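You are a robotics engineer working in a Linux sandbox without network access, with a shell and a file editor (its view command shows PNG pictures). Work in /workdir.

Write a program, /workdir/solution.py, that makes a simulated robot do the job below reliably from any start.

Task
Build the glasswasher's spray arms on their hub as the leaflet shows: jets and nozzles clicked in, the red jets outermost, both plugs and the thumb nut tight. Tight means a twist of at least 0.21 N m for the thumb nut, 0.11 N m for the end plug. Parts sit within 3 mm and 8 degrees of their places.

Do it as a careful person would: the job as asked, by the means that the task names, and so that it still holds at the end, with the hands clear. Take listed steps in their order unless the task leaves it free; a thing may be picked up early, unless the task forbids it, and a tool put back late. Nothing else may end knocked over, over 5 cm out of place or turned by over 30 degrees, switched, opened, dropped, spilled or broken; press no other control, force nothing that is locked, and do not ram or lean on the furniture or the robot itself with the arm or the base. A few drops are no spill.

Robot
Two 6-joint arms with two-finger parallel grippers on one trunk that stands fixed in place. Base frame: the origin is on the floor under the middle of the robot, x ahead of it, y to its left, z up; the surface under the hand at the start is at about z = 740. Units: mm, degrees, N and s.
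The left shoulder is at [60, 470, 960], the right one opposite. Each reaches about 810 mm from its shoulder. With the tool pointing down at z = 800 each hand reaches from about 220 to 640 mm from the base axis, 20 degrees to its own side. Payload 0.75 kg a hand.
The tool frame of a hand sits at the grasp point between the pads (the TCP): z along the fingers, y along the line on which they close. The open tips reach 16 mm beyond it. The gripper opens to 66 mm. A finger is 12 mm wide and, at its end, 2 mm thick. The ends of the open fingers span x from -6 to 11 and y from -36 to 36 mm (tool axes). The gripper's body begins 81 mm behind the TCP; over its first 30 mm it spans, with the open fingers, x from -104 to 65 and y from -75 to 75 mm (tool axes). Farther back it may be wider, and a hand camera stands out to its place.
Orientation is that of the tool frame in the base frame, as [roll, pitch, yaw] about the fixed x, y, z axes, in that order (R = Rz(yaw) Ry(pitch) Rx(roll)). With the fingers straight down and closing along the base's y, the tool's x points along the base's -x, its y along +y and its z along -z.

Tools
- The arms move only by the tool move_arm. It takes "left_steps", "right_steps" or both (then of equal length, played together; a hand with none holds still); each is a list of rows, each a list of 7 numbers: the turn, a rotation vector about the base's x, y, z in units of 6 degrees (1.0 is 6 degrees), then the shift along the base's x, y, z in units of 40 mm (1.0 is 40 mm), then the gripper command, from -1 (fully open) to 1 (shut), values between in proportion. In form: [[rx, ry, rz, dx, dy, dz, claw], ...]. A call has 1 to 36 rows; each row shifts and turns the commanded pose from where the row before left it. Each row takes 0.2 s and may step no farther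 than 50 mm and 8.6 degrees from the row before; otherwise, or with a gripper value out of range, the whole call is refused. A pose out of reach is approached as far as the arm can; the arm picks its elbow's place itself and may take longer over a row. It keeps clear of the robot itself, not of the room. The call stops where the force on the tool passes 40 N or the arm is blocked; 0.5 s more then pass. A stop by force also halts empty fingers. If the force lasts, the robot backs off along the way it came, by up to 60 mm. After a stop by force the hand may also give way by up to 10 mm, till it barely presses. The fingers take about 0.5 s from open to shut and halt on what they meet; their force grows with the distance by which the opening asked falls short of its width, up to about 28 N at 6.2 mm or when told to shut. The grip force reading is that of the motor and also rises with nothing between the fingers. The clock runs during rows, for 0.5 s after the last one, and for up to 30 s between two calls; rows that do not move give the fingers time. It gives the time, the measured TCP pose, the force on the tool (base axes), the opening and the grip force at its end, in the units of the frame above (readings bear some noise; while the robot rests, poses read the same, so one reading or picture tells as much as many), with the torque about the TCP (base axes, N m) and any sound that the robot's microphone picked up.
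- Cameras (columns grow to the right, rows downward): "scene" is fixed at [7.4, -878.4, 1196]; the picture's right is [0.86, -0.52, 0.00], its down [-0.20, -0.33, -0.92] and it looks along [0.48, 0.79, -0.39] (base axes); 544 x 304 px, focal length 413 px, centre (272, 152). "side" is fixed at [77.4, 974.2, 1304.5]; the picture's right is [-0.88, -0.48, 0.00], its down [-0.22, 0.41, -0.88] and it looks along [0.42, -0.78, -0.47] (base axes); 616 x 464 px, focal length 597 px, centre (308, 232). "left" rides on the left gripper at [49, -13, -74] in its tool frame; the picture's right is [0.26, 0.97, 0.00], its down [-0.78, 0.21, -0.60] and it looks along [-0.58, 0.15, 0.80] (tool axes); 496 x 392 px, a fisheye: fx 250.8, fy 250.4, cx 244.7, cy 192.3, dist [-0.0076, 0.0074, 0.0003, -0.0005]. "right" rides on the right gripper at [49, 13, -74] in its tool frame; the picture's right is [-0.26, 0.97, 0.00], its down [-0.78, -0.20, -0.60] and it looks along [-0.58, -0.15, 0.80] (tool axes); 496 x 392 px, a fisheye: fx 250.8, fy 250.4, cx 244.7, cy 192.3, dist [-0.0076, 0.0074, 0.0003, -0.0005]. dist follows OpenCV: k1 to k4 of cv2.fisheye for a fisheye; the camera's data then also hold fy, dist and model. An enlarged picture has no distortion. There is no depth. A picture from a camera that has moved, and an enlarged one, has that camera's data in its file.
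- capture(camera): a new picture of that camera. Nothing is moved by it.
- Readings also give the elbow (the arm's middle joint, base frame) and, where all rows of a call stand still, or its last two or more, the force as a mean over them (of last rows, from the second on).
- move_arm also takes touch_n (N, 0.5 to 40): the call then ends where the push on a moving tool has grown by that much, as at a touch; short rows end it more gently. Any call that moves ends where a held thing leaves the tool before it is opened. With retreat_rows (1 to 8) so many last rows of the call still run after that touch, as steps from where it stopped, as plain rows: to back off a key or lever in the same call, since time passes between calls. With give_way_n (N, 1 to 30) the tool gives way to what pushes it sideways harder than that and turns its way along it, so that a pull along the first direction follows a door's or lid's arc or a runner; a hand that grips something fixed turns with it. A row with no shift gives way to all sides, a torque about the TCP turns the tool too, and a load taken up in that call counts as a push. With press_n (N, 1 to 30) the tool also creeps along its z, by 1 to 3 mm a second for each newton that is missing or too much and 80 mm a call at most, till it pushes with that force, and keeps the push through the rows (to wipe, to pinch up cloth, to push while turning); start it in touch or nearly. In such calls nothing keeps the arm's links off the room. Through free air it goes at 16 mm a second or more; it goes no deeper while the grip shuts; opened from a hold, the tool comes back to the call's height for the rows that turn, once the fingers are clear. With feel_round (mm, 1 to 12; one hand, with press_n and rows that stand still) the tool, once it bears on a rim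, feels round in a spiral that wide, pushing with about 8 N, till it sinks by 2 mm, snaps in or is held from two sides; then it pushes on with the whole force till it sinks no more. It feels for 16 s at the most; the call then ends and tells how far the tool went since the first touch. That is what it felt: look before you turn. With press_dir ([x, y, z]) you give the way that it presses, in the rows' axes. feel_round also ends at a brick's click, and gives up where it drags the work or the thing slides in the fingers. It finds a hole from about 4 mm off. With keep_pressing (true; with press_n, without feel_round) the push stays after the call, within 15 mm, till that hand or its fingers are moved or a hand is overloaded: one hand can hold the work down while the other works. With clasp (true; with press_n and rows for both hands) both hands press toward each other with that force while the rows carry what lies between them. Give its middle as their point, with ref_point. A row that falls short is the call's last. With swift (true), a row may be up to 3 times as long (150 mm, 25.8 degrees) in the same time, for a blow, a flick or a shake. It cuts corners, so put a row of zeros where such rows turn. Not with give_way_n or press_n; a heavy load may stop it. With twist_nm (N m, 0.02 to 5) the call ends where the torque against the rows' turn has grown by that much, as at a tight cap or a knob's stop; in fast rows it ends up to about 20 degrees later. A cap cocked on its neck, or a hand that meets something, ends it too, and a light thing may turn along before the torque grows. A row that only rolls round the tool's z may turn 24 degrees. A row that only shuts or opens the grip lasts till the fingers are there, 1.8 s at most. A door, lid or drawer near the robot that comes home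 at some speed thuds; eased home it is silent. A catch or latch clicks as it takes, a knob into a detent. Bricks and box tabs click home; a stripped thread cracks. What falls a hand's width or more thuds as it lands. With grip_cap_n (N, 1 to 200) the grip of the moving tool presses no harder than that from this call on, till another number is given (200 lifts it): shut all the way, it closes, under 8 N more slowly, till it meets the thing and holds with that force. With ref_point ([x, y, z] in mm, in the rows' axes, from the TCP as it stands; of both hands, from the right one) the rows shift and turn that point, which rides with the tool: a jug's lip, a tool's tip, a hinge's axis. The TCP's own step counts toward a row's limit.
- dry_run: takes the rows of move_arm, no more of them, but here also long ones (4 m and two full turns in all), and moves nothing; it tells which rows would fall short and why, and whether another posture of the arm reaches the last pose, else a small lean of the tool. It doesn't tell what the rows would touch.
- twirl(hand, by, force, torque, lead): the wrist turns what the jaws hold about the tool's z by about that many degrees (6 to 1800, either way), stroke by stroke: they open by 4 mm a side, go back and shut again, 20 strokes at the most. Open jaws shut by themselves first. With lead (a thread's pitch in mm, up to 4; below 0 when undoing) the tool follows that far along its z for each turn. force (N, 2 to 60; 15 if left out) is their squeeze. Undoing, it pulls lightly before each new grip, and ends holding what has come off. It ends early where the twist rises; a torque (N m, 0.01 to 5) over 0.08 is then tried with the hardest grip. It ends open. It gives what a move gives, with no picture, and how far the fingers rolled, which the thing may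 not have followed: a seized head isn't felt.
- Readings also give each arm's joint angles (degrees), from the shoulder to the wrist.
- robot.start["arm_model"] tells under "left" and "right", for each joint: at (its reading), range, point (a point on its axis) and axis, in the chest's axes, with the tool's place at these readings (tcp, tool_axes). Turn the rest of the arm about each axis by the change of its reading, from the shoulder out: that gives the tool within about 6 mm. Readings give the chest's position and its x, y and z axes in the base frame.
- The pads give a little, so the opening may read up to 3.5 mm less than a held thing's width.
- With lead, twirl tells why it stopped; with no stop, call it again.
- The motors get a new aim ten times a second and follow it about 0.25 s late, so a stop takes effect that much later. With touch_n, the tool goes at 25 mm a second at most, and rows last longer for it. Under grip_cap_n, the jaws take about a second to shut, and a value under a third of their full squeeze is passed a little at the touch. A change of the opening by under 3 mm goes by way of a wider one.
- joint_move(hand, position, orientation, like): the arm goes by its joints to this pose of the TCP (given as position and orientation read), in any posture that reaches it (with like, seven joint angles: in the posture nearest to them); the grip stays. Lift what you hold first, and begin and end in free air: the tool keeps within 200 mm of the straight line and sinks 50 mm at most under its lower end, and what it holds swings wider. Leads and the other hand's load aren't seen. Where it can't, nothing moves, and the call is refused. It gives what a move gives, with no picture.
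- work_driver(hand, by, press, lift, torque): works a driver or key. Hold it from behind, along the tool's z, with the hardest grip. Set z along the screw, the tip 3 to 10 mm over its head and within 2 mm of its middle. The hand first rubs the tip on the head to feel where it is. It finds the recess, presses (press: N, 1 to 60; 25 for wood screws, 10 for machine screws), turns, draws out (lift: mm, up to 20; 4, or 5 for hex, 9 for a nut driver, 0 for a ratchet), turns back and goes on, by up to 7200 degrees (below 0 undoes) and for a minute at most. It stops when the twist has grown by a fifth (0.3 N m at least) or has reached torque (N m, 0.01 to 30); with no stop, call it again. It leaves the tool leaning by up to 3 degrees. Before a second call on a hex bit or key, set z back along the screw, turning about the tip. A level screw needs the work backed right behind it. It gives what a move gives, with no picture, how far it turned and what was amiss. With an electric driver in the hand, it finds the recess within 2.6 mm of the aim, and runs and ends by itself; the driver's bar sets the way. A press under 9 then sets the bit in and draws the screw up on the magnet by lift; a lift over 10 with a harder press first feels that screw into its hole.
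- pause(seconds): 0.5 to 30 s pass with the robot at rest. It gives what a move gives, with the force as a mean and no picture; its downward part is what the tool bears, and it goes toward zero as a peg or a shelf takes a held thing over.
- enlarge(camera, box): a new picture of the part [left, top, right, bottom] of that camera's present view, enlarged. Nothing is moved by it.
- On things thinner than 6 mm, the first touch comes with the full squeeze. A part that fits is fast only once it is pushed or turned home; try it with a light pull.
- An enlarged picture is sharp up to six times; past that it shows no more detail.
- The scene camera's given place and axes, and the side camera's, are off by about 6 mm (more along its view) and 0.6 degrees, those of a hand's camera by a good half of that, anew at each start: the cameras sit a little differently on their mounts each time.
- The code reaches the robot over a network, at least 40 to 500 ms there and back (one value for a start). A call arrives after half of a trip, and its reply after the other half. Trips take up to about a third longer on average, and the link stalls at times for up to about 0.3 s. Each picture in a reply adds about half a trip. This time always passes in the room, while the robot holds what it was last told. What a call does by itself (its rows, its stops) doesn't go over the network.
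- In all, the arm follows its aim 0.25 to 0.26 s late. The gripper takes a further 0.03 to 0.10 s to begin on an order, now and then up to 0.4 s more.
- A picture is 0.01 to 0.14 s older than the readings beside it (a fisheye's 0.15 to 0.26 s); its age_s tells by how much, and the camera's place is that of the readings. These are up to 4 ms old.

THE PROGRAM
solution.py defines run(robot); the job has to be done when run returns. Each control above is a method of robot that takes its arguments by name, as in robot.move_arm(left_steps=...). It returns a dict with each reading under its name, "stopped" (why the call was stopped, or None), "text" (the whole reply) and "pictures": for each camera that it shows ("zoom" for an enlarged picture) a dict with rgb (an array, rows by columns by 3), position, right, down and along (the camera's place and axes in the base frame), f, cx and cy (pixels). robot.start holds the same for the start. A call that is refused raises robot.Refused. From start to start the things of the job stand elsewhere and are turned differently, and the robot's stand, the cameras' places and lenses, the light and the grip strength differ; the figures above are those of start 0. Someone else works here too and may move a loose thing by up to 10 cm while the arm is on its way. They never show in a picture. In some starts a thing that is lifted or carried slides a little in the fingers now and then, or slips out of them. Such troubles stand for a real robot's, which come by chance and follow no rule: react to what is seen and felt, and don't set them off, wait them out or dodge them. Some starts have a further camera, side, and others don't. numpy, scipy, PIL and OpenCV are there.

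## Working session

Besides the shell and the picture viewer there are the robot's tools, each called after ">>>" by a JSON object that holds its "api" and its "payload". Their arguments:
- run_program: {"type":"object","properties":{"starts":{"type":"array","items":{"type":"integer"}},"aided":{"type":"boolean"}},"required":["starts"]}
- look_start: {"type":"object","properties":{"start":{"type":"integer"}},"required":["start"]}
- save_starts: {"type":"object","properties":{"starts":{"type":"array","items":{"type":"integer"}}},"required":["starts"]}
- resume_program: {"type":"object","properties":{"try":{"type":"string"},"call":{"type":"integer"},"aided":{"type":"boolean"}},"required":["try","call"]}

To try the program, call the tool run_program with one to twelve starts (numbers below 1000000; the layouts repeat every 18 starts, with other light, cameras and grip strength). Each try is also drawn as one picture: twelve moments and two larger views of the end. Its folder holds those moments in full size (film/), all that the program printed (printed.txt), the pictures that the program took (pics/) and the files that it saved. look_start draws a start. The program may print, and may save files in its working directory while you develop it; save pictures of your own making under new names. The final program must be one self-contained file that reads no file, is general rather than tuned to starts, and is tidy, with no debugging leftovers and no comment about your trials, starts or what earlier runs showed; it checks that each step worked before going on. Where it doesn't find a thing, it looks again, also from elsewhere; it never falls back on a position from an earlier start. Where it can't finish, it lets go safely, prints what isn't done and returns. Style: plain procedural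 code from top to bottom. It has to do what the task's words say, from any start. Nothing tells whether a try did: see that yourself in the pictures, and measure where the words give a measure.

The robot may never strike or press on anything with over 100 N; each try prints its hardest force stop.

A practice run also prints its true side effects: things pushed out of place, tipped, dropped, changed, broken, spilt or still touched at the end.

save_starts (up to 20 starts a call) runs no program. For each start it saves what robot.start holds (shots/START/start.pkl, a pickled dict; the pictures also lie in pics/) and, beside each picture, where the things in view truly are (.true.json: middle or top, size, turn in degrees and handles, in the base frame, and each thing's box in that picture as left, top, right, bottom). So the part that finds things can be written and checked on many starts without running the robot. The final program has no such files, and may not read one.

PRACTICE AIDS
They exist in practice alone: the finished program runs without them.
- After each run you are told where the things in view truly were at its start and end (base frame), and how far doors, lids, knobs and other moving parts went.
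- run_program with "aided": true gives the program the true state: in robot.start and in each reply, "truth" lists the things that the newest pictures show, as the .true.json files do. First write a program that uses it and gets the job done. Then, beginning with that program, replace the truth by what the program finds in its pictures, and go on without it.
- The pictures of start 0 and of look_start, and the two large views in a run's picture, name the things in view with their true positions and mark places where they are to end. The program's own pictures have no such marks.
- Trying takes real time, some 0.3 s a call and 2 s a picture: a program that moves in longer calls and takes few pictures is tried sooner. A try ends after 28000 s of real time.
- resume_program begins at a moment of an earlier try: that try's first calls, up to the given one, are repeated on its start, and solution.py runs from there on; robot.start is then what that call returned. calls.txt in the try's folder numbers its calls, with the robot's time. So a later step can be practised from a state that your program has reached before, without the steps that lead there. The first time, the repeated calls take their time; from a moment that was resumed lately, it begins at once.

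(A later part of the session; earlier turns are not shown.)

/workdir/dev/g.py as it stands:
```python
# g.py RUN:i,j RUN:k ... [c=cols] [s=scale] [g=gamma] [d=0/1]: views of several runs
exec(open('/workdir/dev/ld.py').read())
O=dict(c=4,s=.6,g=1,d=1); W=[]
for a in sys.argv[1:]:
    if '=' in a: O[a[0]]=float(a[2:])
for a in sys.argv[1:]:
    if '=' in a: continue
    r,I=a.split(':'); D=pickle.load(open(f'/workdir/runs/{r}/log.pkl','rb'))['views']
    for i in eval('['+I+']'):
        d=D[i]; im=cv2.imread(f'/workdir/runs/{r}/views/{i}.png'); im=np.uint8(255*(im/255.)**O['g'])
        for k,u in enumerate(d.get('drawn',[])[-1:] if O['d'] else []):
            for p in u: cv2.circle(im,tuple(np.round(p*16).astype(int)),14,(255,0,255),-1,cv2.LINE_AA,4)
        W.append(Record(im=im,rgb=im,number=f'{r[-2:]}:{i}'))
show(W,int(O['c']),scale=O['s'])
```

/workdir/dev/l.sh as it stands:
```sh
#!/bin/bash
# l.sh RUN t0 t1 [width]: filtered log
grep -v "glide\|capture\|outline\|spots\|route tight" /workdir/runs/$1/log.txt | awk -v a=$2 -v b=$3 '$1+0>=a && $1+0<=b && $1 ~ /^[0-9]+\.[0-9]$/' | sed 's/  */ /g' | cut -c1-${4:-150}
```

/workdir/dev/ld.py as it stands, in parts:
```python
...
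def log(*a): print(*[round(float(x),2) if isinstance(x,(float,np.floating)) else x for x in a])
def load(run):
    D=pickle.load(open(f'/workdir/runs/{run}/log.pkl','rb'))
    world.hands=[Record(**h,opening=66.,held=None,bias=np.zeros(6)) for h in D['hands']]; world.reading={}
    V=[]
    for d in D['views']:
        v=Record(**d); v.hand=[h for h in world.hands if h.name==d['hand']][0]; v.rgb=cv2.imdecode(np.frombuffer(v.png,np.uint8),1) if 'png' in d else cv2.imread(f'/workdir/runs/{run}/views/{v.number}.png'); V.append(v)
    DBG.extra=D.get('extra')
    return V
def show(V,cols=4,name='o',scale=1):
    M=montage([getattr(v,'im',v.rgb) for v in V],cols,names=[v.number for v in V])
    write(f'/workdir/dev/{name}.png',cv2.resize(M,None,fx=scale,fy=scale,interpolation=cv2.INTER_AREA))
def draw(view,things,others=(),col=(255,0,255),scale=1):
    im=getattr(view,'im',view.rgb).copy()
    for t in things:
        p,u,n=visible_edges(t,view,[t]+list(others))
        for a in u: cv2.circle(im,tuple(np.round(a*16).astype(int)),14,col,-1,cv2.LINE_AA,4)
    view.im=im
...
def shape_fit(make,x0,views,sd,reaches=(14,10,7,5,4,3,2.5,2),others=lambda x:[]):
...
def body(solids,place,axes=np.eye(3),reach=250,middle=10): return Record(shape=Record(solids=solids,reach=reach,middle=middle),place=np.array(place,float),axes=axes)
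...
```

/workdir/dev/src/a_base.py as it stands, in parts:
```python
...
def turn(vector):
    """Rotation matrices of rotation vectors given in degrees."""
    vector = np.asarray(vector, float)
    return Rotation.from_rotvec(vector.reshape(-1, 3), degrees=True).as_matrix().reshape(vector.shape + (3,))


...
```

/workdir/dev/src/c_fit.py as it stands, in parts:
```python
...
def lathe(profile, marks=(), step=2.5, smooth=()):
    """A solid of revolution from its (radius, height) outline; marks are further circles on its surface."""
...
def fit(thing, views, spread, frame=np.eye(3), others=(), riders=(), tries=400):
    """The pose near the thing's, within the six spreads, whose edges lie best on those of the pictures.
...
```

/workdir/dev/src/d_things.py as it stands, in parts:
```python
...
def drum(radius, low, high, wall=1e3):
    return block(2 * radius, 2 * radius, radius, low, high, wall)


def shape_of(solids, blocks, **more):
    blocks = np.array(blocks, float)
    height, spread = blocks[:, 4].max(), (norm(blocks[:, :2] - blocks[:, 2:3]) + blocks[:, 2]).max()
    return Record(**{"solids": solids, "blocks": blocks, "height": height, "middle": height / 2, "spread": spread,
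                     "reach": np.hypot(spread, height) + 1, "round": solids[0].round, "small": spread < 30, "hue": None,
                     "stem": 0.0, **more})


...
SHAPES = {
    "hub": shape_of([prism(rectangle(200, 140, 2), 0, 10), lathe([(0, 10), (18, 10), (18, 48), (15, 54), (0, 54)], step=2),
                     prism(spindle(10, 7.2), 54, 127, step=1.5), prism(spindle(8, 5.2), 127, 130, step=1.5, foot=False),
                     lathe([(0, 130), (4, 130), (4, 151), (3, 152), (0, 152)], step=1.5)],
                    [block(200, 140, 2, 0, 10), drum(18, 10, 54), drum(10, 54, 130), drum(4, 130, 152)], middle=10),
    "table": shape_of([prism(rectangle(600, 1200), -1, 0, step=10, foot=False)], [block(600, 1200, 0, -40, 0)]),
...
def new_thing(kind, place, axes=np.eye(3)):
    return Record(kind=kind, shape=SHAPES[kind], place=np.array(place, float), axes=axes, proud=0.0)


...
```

View /workdir/dev/o.png

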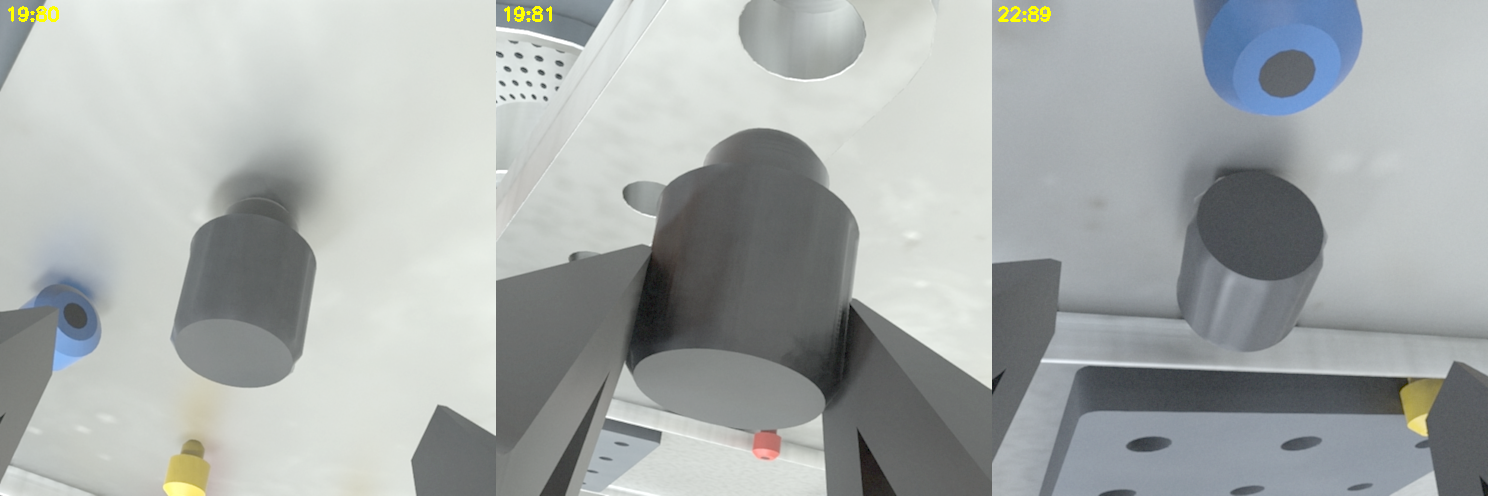

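```bash
cd /workdir; cat > dev/t_plug.py <<'E'
exec(open('dev/ld.py').read())
import re
np.set_printoptions(precision=2)
def prof(x):
    rs,zs,rb,R,z2,rt=x
    return lathe([(0,0),(5.3,0),(rs,2.5),(rs,zs),(rb,zs),(R,zs+1.4),(R,z2),(rt,32),(0,32)],[],1.0,smooth=(5,6))
x0=[7.75,10,11.8,12.3,29.5,11]
S=[]
for s in range(18,27):
    L=open(f'runs/028_start{s}/log.txt').read(); V=None
    for m in re.finditer(r'inspect end plug v (\d+) \[([^\]]*)\] d .*? tilt (\S+) sup (\S+)',L):
        if float(m[4])>.55 and float(m[3])<7 and len([a for a in S if a[0]==s])<3:
            V=V or load(f'028_start{s}'); S.append((s,V[int(m[1])],np.array(m[2].split(),float)))
for it in range(2):
  SHAPES['end plug']=shape_of([prof(x0)],[drum(12,0,32)],width=24,band=(10,32)); Y=[]; out=[]
  for s,v,p in S:
    f=fit(new_thing('end plug',p),[v],[3,3,3,.3,.3,0],tries=800)
    def mk2(y): return [body([prof(y[5:])],f.place+y[:3],turn([y[3],y[4],0])@f.axes,reach=40)]
    y,sd=shape_fit(mk2,np.r_[0,0,0,0,0,x0],[v],[2,2,2,.3,.3,.3,1,.5,.5,1,.5],reaches=(5,4,3,2.5,2,2)); Y.append(y[5:])
    if it: print(s,v.number,round(f.support,2),f.place,f.place-p,y[5:]); v.im=np.uint8(255*(v.rgb/255.)**.6); draw(v,[f]); out.append(v)
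  x0=np.median(Y,0); print(x0)
show(out[:8],4,scale=.7)
E
python3 dev/t_plug.py
```

```text
[ 7.75 10.16 12.33 12.23 29.5  10.94]
18 51 0.9 [ 411.47 -114.14  740.53] [-0.73 -0.54  1.33] [ 7.75 10.2  12.45 12.3  29.5  10.99]
18 64 0.83 [356.13 -19.16 823.33] [-0.77 -0.56  2.03] [ 7.75 10.56 12.12 11.94 29.5  10.71]
19 60 0.89 [ 546.09 -272.69  749.77] [-0.31 -0.19  1.47] [ 7.75 10.38 12.36 12.31 29.5  10.91]
19 76 0.87 [ 524.44 -185.61  744.98] [0.84 0.59 0.88] [ 7.59 10.39 12.16 12.1  29.61 10.83]
19 78 0.87 [509.43 -39.49 746.1 ] [-0.27 -0.29  1.1 ] [ 7.92 10.47 12.29 12.14 29.63 10.86]
20 142 0.73 [ 493.84 -405.58  745.3 ] [-0.66  0.42  3.6 ] [ 7.75 10.33 12.43 12.07 29.5  10.99]
20 170 0.75 [ 313.13 -648.06  741.1 ] [-1.27  0.24  4.2 ] [ 7.75 10.48 12.36 11.99 29.5  10.89]
20 180 0.88 [ 557.02 -207.56  824.64] [-0.78 -0.16  1.84] [ 7.75 10.11 12.45 12.29 29.5  10.98]
21 76 0.88 [ 287.03 -102.6   742.42] [-0.57 -0.7   1.82] [ 7.75 10.15 12.4  12.26 29.5  10.98]
22 72 0.72 [ 274.74 -403.72  739.26] [-0.56  0.18  3.76] [ 7.75 10.15 12.38 11.96 29.5  10.85]
23 91 0.85 [349.29   1.11 739.2 ] [-0.11 -0.29  0.9 ] [ 7.75  9.92 12.46 12.33 29.08 10.99]
23 104 0.75 [441.57 -59.81 821.44] [-0.63 -0.51  2.44] [ 7.75 10.15 12.25 12.13 29.28 10.84]
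23 114 0.82 [438.36 -59.55 817.16] [-0.54 -0.35  1.86] [ 7.75 10.11 12.36 12.1  29.58 10.91]
24 81 0.86 [ 379.7  -410.7   741.01] [-0.7  -0.1   1.71] [ 7.75  9.95 12.44 12.38 29.5  10.97]
24 83 0.88 [358.75 -10.61 741.73] [-0.55 -0.41  1.33] [ 7.75 10.28 12.34 12.3  29.5  10.89]
24 84 0.89 [358.8   -9.34 740.59] [-0.6   0.66  0.89] [ 7.76 10.5  12.17 12.1  28.84 10.76]
25 36 0.83 [360.58 -47.17 743.82] [-0.32 -0.27  1.42] [ 7.75 10.26 12.34 12.3  29.5  10.9 ]
25 38 0.88 [360.04 -79.94 743.61] [-0.76 -0.54  1.11] [ 7.75 10.27 12.37 12.32 29.5  10.93]
25 256 0.85 [ 412.81 -129.28  743.74] [-0.79 -0.48  1.64] [ 7.75 10.37 12.37 12.24 29.5  10.96]
26 80 0.9 [ 282.47 -184.42  741.25] [-0.73 -0.52  1.05] [ 7.75 10.04 12.42 12.38 29.5  11.01]
26 96 0.78 [ 711.56 -154.19  742.65] [-0.94 -0.29  0.85] [ 7.71 10.29 12.19 11.96 29.01 10.8 ]
26 98 0.78 [433.01   3.   741.79] [-0.09 -0.9   0.69] [ 7.71 10.21 12.1  11.95 28.83 10.63]
[ 7.75 10.27 12.36 12.19 29.5  10.9 ]
```

View /workdir/dev/o.png

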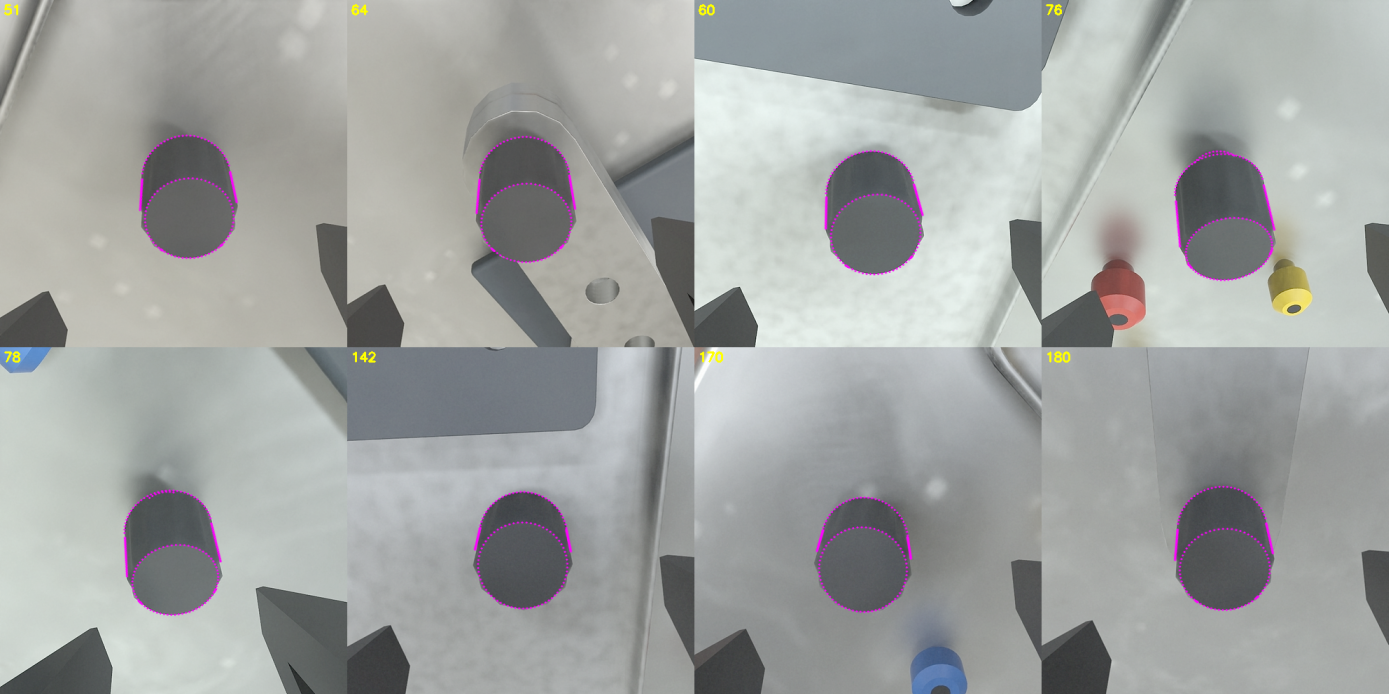

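```bash
cd /workdir; dev/l.sh 028_start19 450 535 | grep "carrier\|held\| at "; python3 dev/g.py 028_start19:82,83,85,88,91,92 c=3 s=.9
```

```text
 458.6 carrier v 73 [397.7 50.5 811.1] d [ 0.3 -0.4 0.4] [ 0.1 -0.1 -1.3] sup 0.78 182
 471.3 held v 77 [-3.5 0.5 0.4] [ 0.3 -5.4 -0.1] sup 0.64
 501.4 held v 81 [ 0.8 0.5 -1.1] [ 0.1 -0.5 -0.1] sup 0.53
 501.4 carrier v 82 [399. 49.8 809.1] d [ 1.3 -0.6 -2. ] [-2. 0.4 -0.2] sup 0.77 215
 506.0 at 3 0 [-0.6 -1.6 7. ] [0.2 0.9 5.4]
 507.0 at 3 1.5 [-0.5 -1.2 6.4] [-1.3 0. 6.5]
 510.2 at 3 1.5 wiggle [-0. -2.4 6.7] [-3.5 1.4 4.8]
 510.2 held v 84 [ 0.1 0.1 -0.5] [-0. 0.2 0. ] sup 0.56
 510.2 carrier v 85 [399.4 49.6 808. ] d [ 0.3 -0.2 -1.1] [-1.5 0.2 -0.5] sup 0.76 139
 514.8 at 3 4 wiggle [ 0.1 -5.3 9.6] [-3.6 1.6 12. ]
 514.8 held v 87 [-0.4 0.2 0.3] [-0. -0.3 0. ] sup 0.55
 514.8 carrier v 88 [399.6 49.2 807.4] d [ 0.2 -0.4 -0.6] [-0.8 0. -1.6] sup 0.76 144
 516.6 held v 90 [ 0.4 -0.2 0.3] [ 0.1 -0. -0.1] sup 0.56
 516.6 carrier v 91 [398.5 48.3 808.9] d [-1.1 -0.9 1.5] [ 2.3 -0.5 -0. ] sup 0.77 156
 523.0 at 3 0 [-0.2 -1.5 6.2] [0.1 2.8 6.2]
 523.8 at 3 1.5 [-0.3 -1.3 5.5] [-1.2 2.1 8.1]
 526.8 at 3 1.5 wiggle [-0.8 -0.7 6.5] [-2.9 0.3 5.4]
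 526.8 held v 93 [ 0.1 -0.1 -0.7] [-0. 0.3 0. ] sup 0.56
 526.8 carrier v 94 [399.2 49.2 807.6] d [ 0.7 0.8 -1.3] [-1.8 0.2 0.2] sup 0.78 145
 531.6 at 3 4 wiggle [-2.4 -3.4 10.7] [-5.7 3.1 16.2]
 531.6 held v 96 [0.1 0.2 0.2] [ 0.1 0.1 -0. ] sup 0.57
 531.6 carrier v 97 [399.6 49.3 807.3] d [ 0.4 0.1 -0.3] [-0.7 0.2 -0.5] sup 0.77 155
 533.3 held v 99 [-0.3 -0.1 0.3] [ 0.2 -0.1 -0.2] sup 0.55
 533.3 carrier v 100 [398.7 48.7 809.2] d [-0.9 -0.7 1.9] [ 2.5 -0.5 0.3] sup 0.8 187
```

View /workdir/dev/o.png

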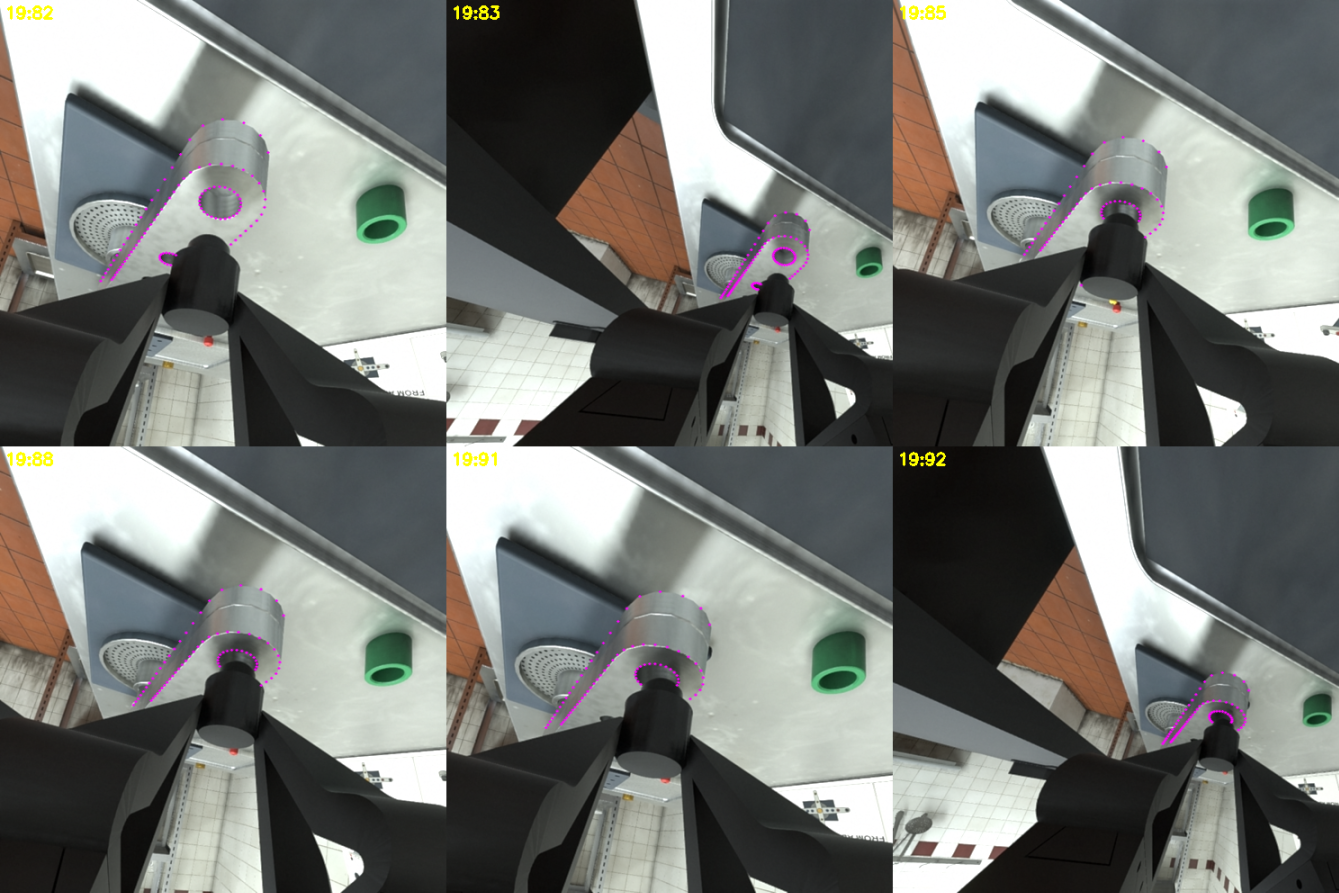

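```bash
cd /workdir; cat > dev/st.py <<'E'
# st.py RUNPREFIX: per start: time, legs, retries by step, surveys, other events
import sys,glob,re,collections
for d in sorted(glob.glob('/workdir/runs/'+sys.argv[1]+'_start*'),key=lambda d:int(d.split('start')[-1])):
    L=open(d+'/log.txt').read().split('\n'); ev=[]; t0=0; cur=collections.Counter(); out=[]
    for l in L:
        w=l.split()
        if len(w)<2 or not re.match(r'\d+\.\d$',w[0]): continue
        t=float(w[0])
        if w[1] in('LEG','RETRY','SURVEY','PRESS','LOST','strokes','ANCHOR','STUCK'): cur[w[1][0] if w[1]!='LOST' and w[1]!='STUCK' else w[1]]+=1
        if "'pop'" in l: cur['pop']+=1
        if 'thud' in l: cur['thud']+=1
        if 'force on the tool passed' in l or 'blocked' in l: cur['F!']+=1
        if w[1]=='CHECKPOINT' or w[1]=='cpu':
            odd=' '.join(f'{k}{v}' for k,v in cur.items() if not(k in 'Ls' and v==1))
            if odd or w[1]=='cpu': out.append(f"{w[2] if w[1]!='cpu' else 'END'}@{t0:.0f}({odd})")
            cur=collections.Counter(); t0=t
    print(d.split('start')[-1],f'{t:.0f}s','OK' if any('ALL DONE' in l for l in L) else 'FAIL',' '.join(out))
E
python3 dev/st.py 028
```

```text
18 405s FAIL survey@0(S1) site@62(L3) END@263(L2 R5 F!3)
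19 2013s FAIL survey@0(S1) site@56(L5) 2@258(R1) END@459(L20 R5 S15)
20 3230s OK survey@0(S1) site@66(L2) 0@150(L4 S3 F!3 R1) 2@587(L4) 3@691(s3) 4@926(L2) 11@1311(L2) 12@1382(L2) 14@1501(L3) 15@1565(L3) 16@1682(L12 R2 LOST1 S8 P1) 17@2854(L2) END@3223()
21 1621s OK survey@0(S1) site@58(L2) 0@120(L2 S1) 7@743(L2) 10@853(L2) 13@981(L2) 16@1113(L2) 18@1219(s2) END@1616()
22 1887s FAIL survey@0(S1) site@58(L8) 2@358(L3) 3@427(L2) END@596(L8 R1 S16)
23 2160s OK survey@0(S1) site@53(L3) 0@142(L2 S1) 2@339(L4) 3@419(L14 s14) 4@730(L12 s12) 5@1018(L7 thud3) 6@1197(L6 S1) 8@1405(L2) 10@1495(L2) 15@1674(L2) 18@1805(L2 LOST1 S1) END@2155()
24 1060s FAIL survey@0(S1) 0@95(L6 S1) 3@348(L2 s4) 4@616(L2 R5) END@891(L20)
25 1692s FAIL survey@0(S1) site@54(L6) 0@206(L8 S7) 3@957(s2) END@1133(R1 s20)
26 1227s FAIL survey@0(S1) site@59(L2) 1@175(L2 S1) 2@289(L4) 4@566(L2 s2) 6@841(L2) 8@936(L2) 10@1024(L3) END@1177(L2 F!1 A1 S1)
```

```bash
cd /workdir; dev/l.sh 028_start24 0 5000 135 | awk '/CHECKPOINT 5/{f=1} f' | grep -v " at \|held v\|carrier v" | head -34; echo; tail -32 runs/028_start26/log.txt | grep -v '^  *[~^]*$' | cut -c1-150 | head -24
```

```text
 891.0 CHECKPOINT 5 call 581
 891.0 LEG None red jet [ 336. -286. 740.] right [7.5 0. 0. 0. ] to [360. -10. 740.] cost 4.05
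 899.8 inspect red jet v 160 [ 335.2 -285.6 739.8] d [-0.8 0.4 -0.2] tilt 0.4 sup 0.89 0.87
 907.2 LEG None red jet [ 335.2 -285.6 739.8] right [0. 0. 0. 0.] to [360. -10. 740.] cost 4.03
 909.5 inspect red jet v 161 [ 335.5 -285.4 740. ] d [0.3 0.2 0.2] tilt 0.4 sup 0.83 0.87
 917.0 LEG None red jet [ 335.5 -285.4 740. ] right [0. 0. 0. 0.] to [360. -10. 740.] cost 4.03
 918.9 inspect red jet v 162 [ 335.4 -285.8 739.5] d [-0.1 -0.4 -0.5] tilt 0.33 sup 0.82 0.87
 924.1 LEG None red jet [ 335.4 -285.8 739.5] right [0. 0. 0. 0.] to [360. -10. 740.] cost 4.03
 926.1 inspect red jet v 163 [ 335.6 -285.7 740. ] d [0.2 0.1 0.5] tilt 0.41 sup 0.84 0.86
 931.7 LEG None red jet [ 335.6 -285.7 740. ] right [0. 0. 0. 0.] to [360. -10. 740.] cost 4.03
 933.8 inspect red jet v 164 [ 335.7 -285.8 739.7] d [ 0.1 -0.1 -0.4] tilt 0.43 sup 0.83 0.86
 941.3 LEG None red jet [ 335.7 -285.8 739.7] right [0. 0. 0. 0.] to [360. -10. 740.] cost 4.03
 943.1 inspect red jet v 165 [ 335.3 -285.8 739.8] d [-0.4 0. 0.1] tilt 0.29 sup 0.84 0.86
 948.5 LEG None red jet [ 335.3 -285.8 739.8] right [0. 0. 0. 0.] to [360. -10. 740.] cost 4.03
 950.5 inspect red jet v 166 [ 335.7 -285.6 739.9] d [0.4 0.1 0.1] tilt 0.44 sup 0.86 0.86
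 958.0 LEG None red jet [ 335.7 -285.6 739.9] right [0. 0. 0. 0.] to [360. -10. 740.] cost 4.03
 959.9 inspect red jet v 167 [ 335.4 -286. 739.3] d [-0.3 -0.4 -0.6] tilt 0.31 sup 0.82 0.86
 967.2 LEG None red jet [ 335.4 -286. 739.3] right [0. 0. 0. 0.] to [360. -10. 740.] cost 4.03
 969.0 inspect red jet v 168 [ 335.6 -285.8 739.7] d [0.2 0.2 0.3] tilt 0.37 sup 0.85 0.87
 974.5 LEG None red jet [ 335.6 -285.8 739.7] right [0. 0. 0. 0.] to [360. -10. 740.] cost 4.03
 976.4 inspect red jet v 169 [ 335.8 -285.7 739.7] d [0.1 0.2 0.1] tilt 0.33 sup 0.83 0.86
 982.0 LEG None red jet [ 335.8 -285.7 739.7] right [0. 0. 0. 0.] to [360. -10. 740.] cost 4.06
 984.0 inspect red jet v 170 [ 335.6 -285.7 739.9] d [-0.2 -0.1 0.2] tilt 0.38 sup 0.82 0.86
 989.2 LEG None red jet [ 335.6 -285.7 739.9] right [0. 0. 0. 0.] to [360. -10. 740.] cost 4.03
 991.2 inspect red jet v 171 [ 335.6 -285.9 739.7] d [-0. -0.1 -0.2] tilt 0.3 sup 0.85 0.86
 996.5 LEG None red jet [ 335.6 -285.9 739.7] right [0. 0. 0. 0.] to [360. -10. 740.] cost 4.03
 998.5 inspect red jet v 172 [ 335.6 -285.8 739.9] d [0.1 0. 0.2] tilt 0.39 sup 0.85 0.87
1003.9 LEG None red jet [ 335.6 -285.8 739.9] right [0. 0. 0. 0.] to [360. -10. 740.] cost 4.03
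1006.0 inspect red jet v 173 [ 335.5 -285.8 739.6] d [-0.1 0. -0.2] tilt 0.3 sup 0.82 0.86
1013.5 LEG None red jet [ 335.5 -285.8 739.6] right [0. 0. 0. 0.] to [360. -10. 740.] cost 4.03
1015.4 inspect red jet v 174 [ 335.4 -285.8 739.5] d [-0.1 0. -0.1] tilt 0.28 sup 0.84 0.86
1020.9 LEG None red jet [ 335.4 -285.8 739.5] right [0. 0. 0. 0.] to [360. -10. 740.] cost 4.03
1022.9 inspect red jet v 175 [ 335.6 -285.8 739.6] d [ 0.2 -0. 0.1] tilt 0.43 sup 0.83 0.86
1028.1 LEG None red jet [ 335.6 -285.8 739.6] right [0. 0. 0. 0.] to [360. -10. 740.] cost 4.03

  File "solution.py", line 2103, in bring
    carry_out(leg, step if leg.goal is seat else None)
  File "solution.py", line 1950, in carry_out
    if not approach(leg):
  File "solution.py", line 1664, in approach
    survey()
  File "solution.py", line 1481, in survey
    park(hand)
  File "solution.py", line 1151, in park
    lead(hand, park_joints(hand))
  File "solution.py", line 1146, in lead
    return follow([(hand, route(hand, joints))], rest=1)
  File "solution.py", line 258, in follow
    return play([(hand, path[np.minimum(np.arange(count), len(path) - 1)]) for (hand, _), path in zip(moves, paths)],
                **options)
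  File "solution.py", line 199, in play
    reply = call("move_arm", **rows, **options)
  File "solution.py", line 133, in call
    reply = getattr(world.robot, name)(**arguments)
Refused: row 8 steps farther than a row can; nothing moved
```

```bash
cd /workdir; ls dev dev/src; wc -l dev/src/*
```

```text
dev:
ba.py
ba2.py
ba3.py
ba_009_start0.pkl
ba_009_start1.pkl
ba_009_start2.pkl
cov.py
e1.py
e2.py
e3.py
e4.py
e5.py
e6.py
ed.py
err0.py
final.py
fr.py
g.py
kin.py
l.sh
ld.py
leaf.png
lib0.py
m_scene_0.png
m_scene_1.png
m_side_0.png
m_side_1.png
mk.sh
mkfinal.sh
mnt.py
mont.py
o.png
o1.png
plan.txt
plot.py
resume.txt
s.py
src
st.py
t_all.py
t_cal.py
t_cal2.py
t_cal3.py
t_dim.py
t_dim2.py
t_draw.py
t_fin.py
t_find.py
t_k.py
t_lag.py
t_lag2.py
t_lag3.py
t_lag4.py
t_ly.py
t_m.py
t_mem.py
t_noz.py
t_nut.py
t_o.py
t_plan.py
t_plug.py
t_v.py
t_x.py
v.py
x1.py
x2.py
x3.py
x4.py
x5.py
x6.py
x7.py
x8.py
x9.py
y1.py
z0.png
z1.png
z2.png

dev/src:
a_base.py
b_calib.py
c_fit.py
d_things.py
dbg.py
e_find.py
f_plan.py
g_act.py
h_moves.py
i_hub.py
j_see.py
k_do.py
   364 dev/src/a_base.py
    63 dev/src/b_calib.py
   217 dev/src/c_fit.py
   172 dev/src/d_things.py
    69 dev/src/dbg.py
   169 dev/src/e_find.py
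   151 dev/src/f_plan.py
    83 dev/src/g_act.py
   155 dev/src/h_moves.py
    71 dev/src/i_hub.py
   201 dev/src/j_see.py
   482 dev/src/k_do.py
  2197 total
```

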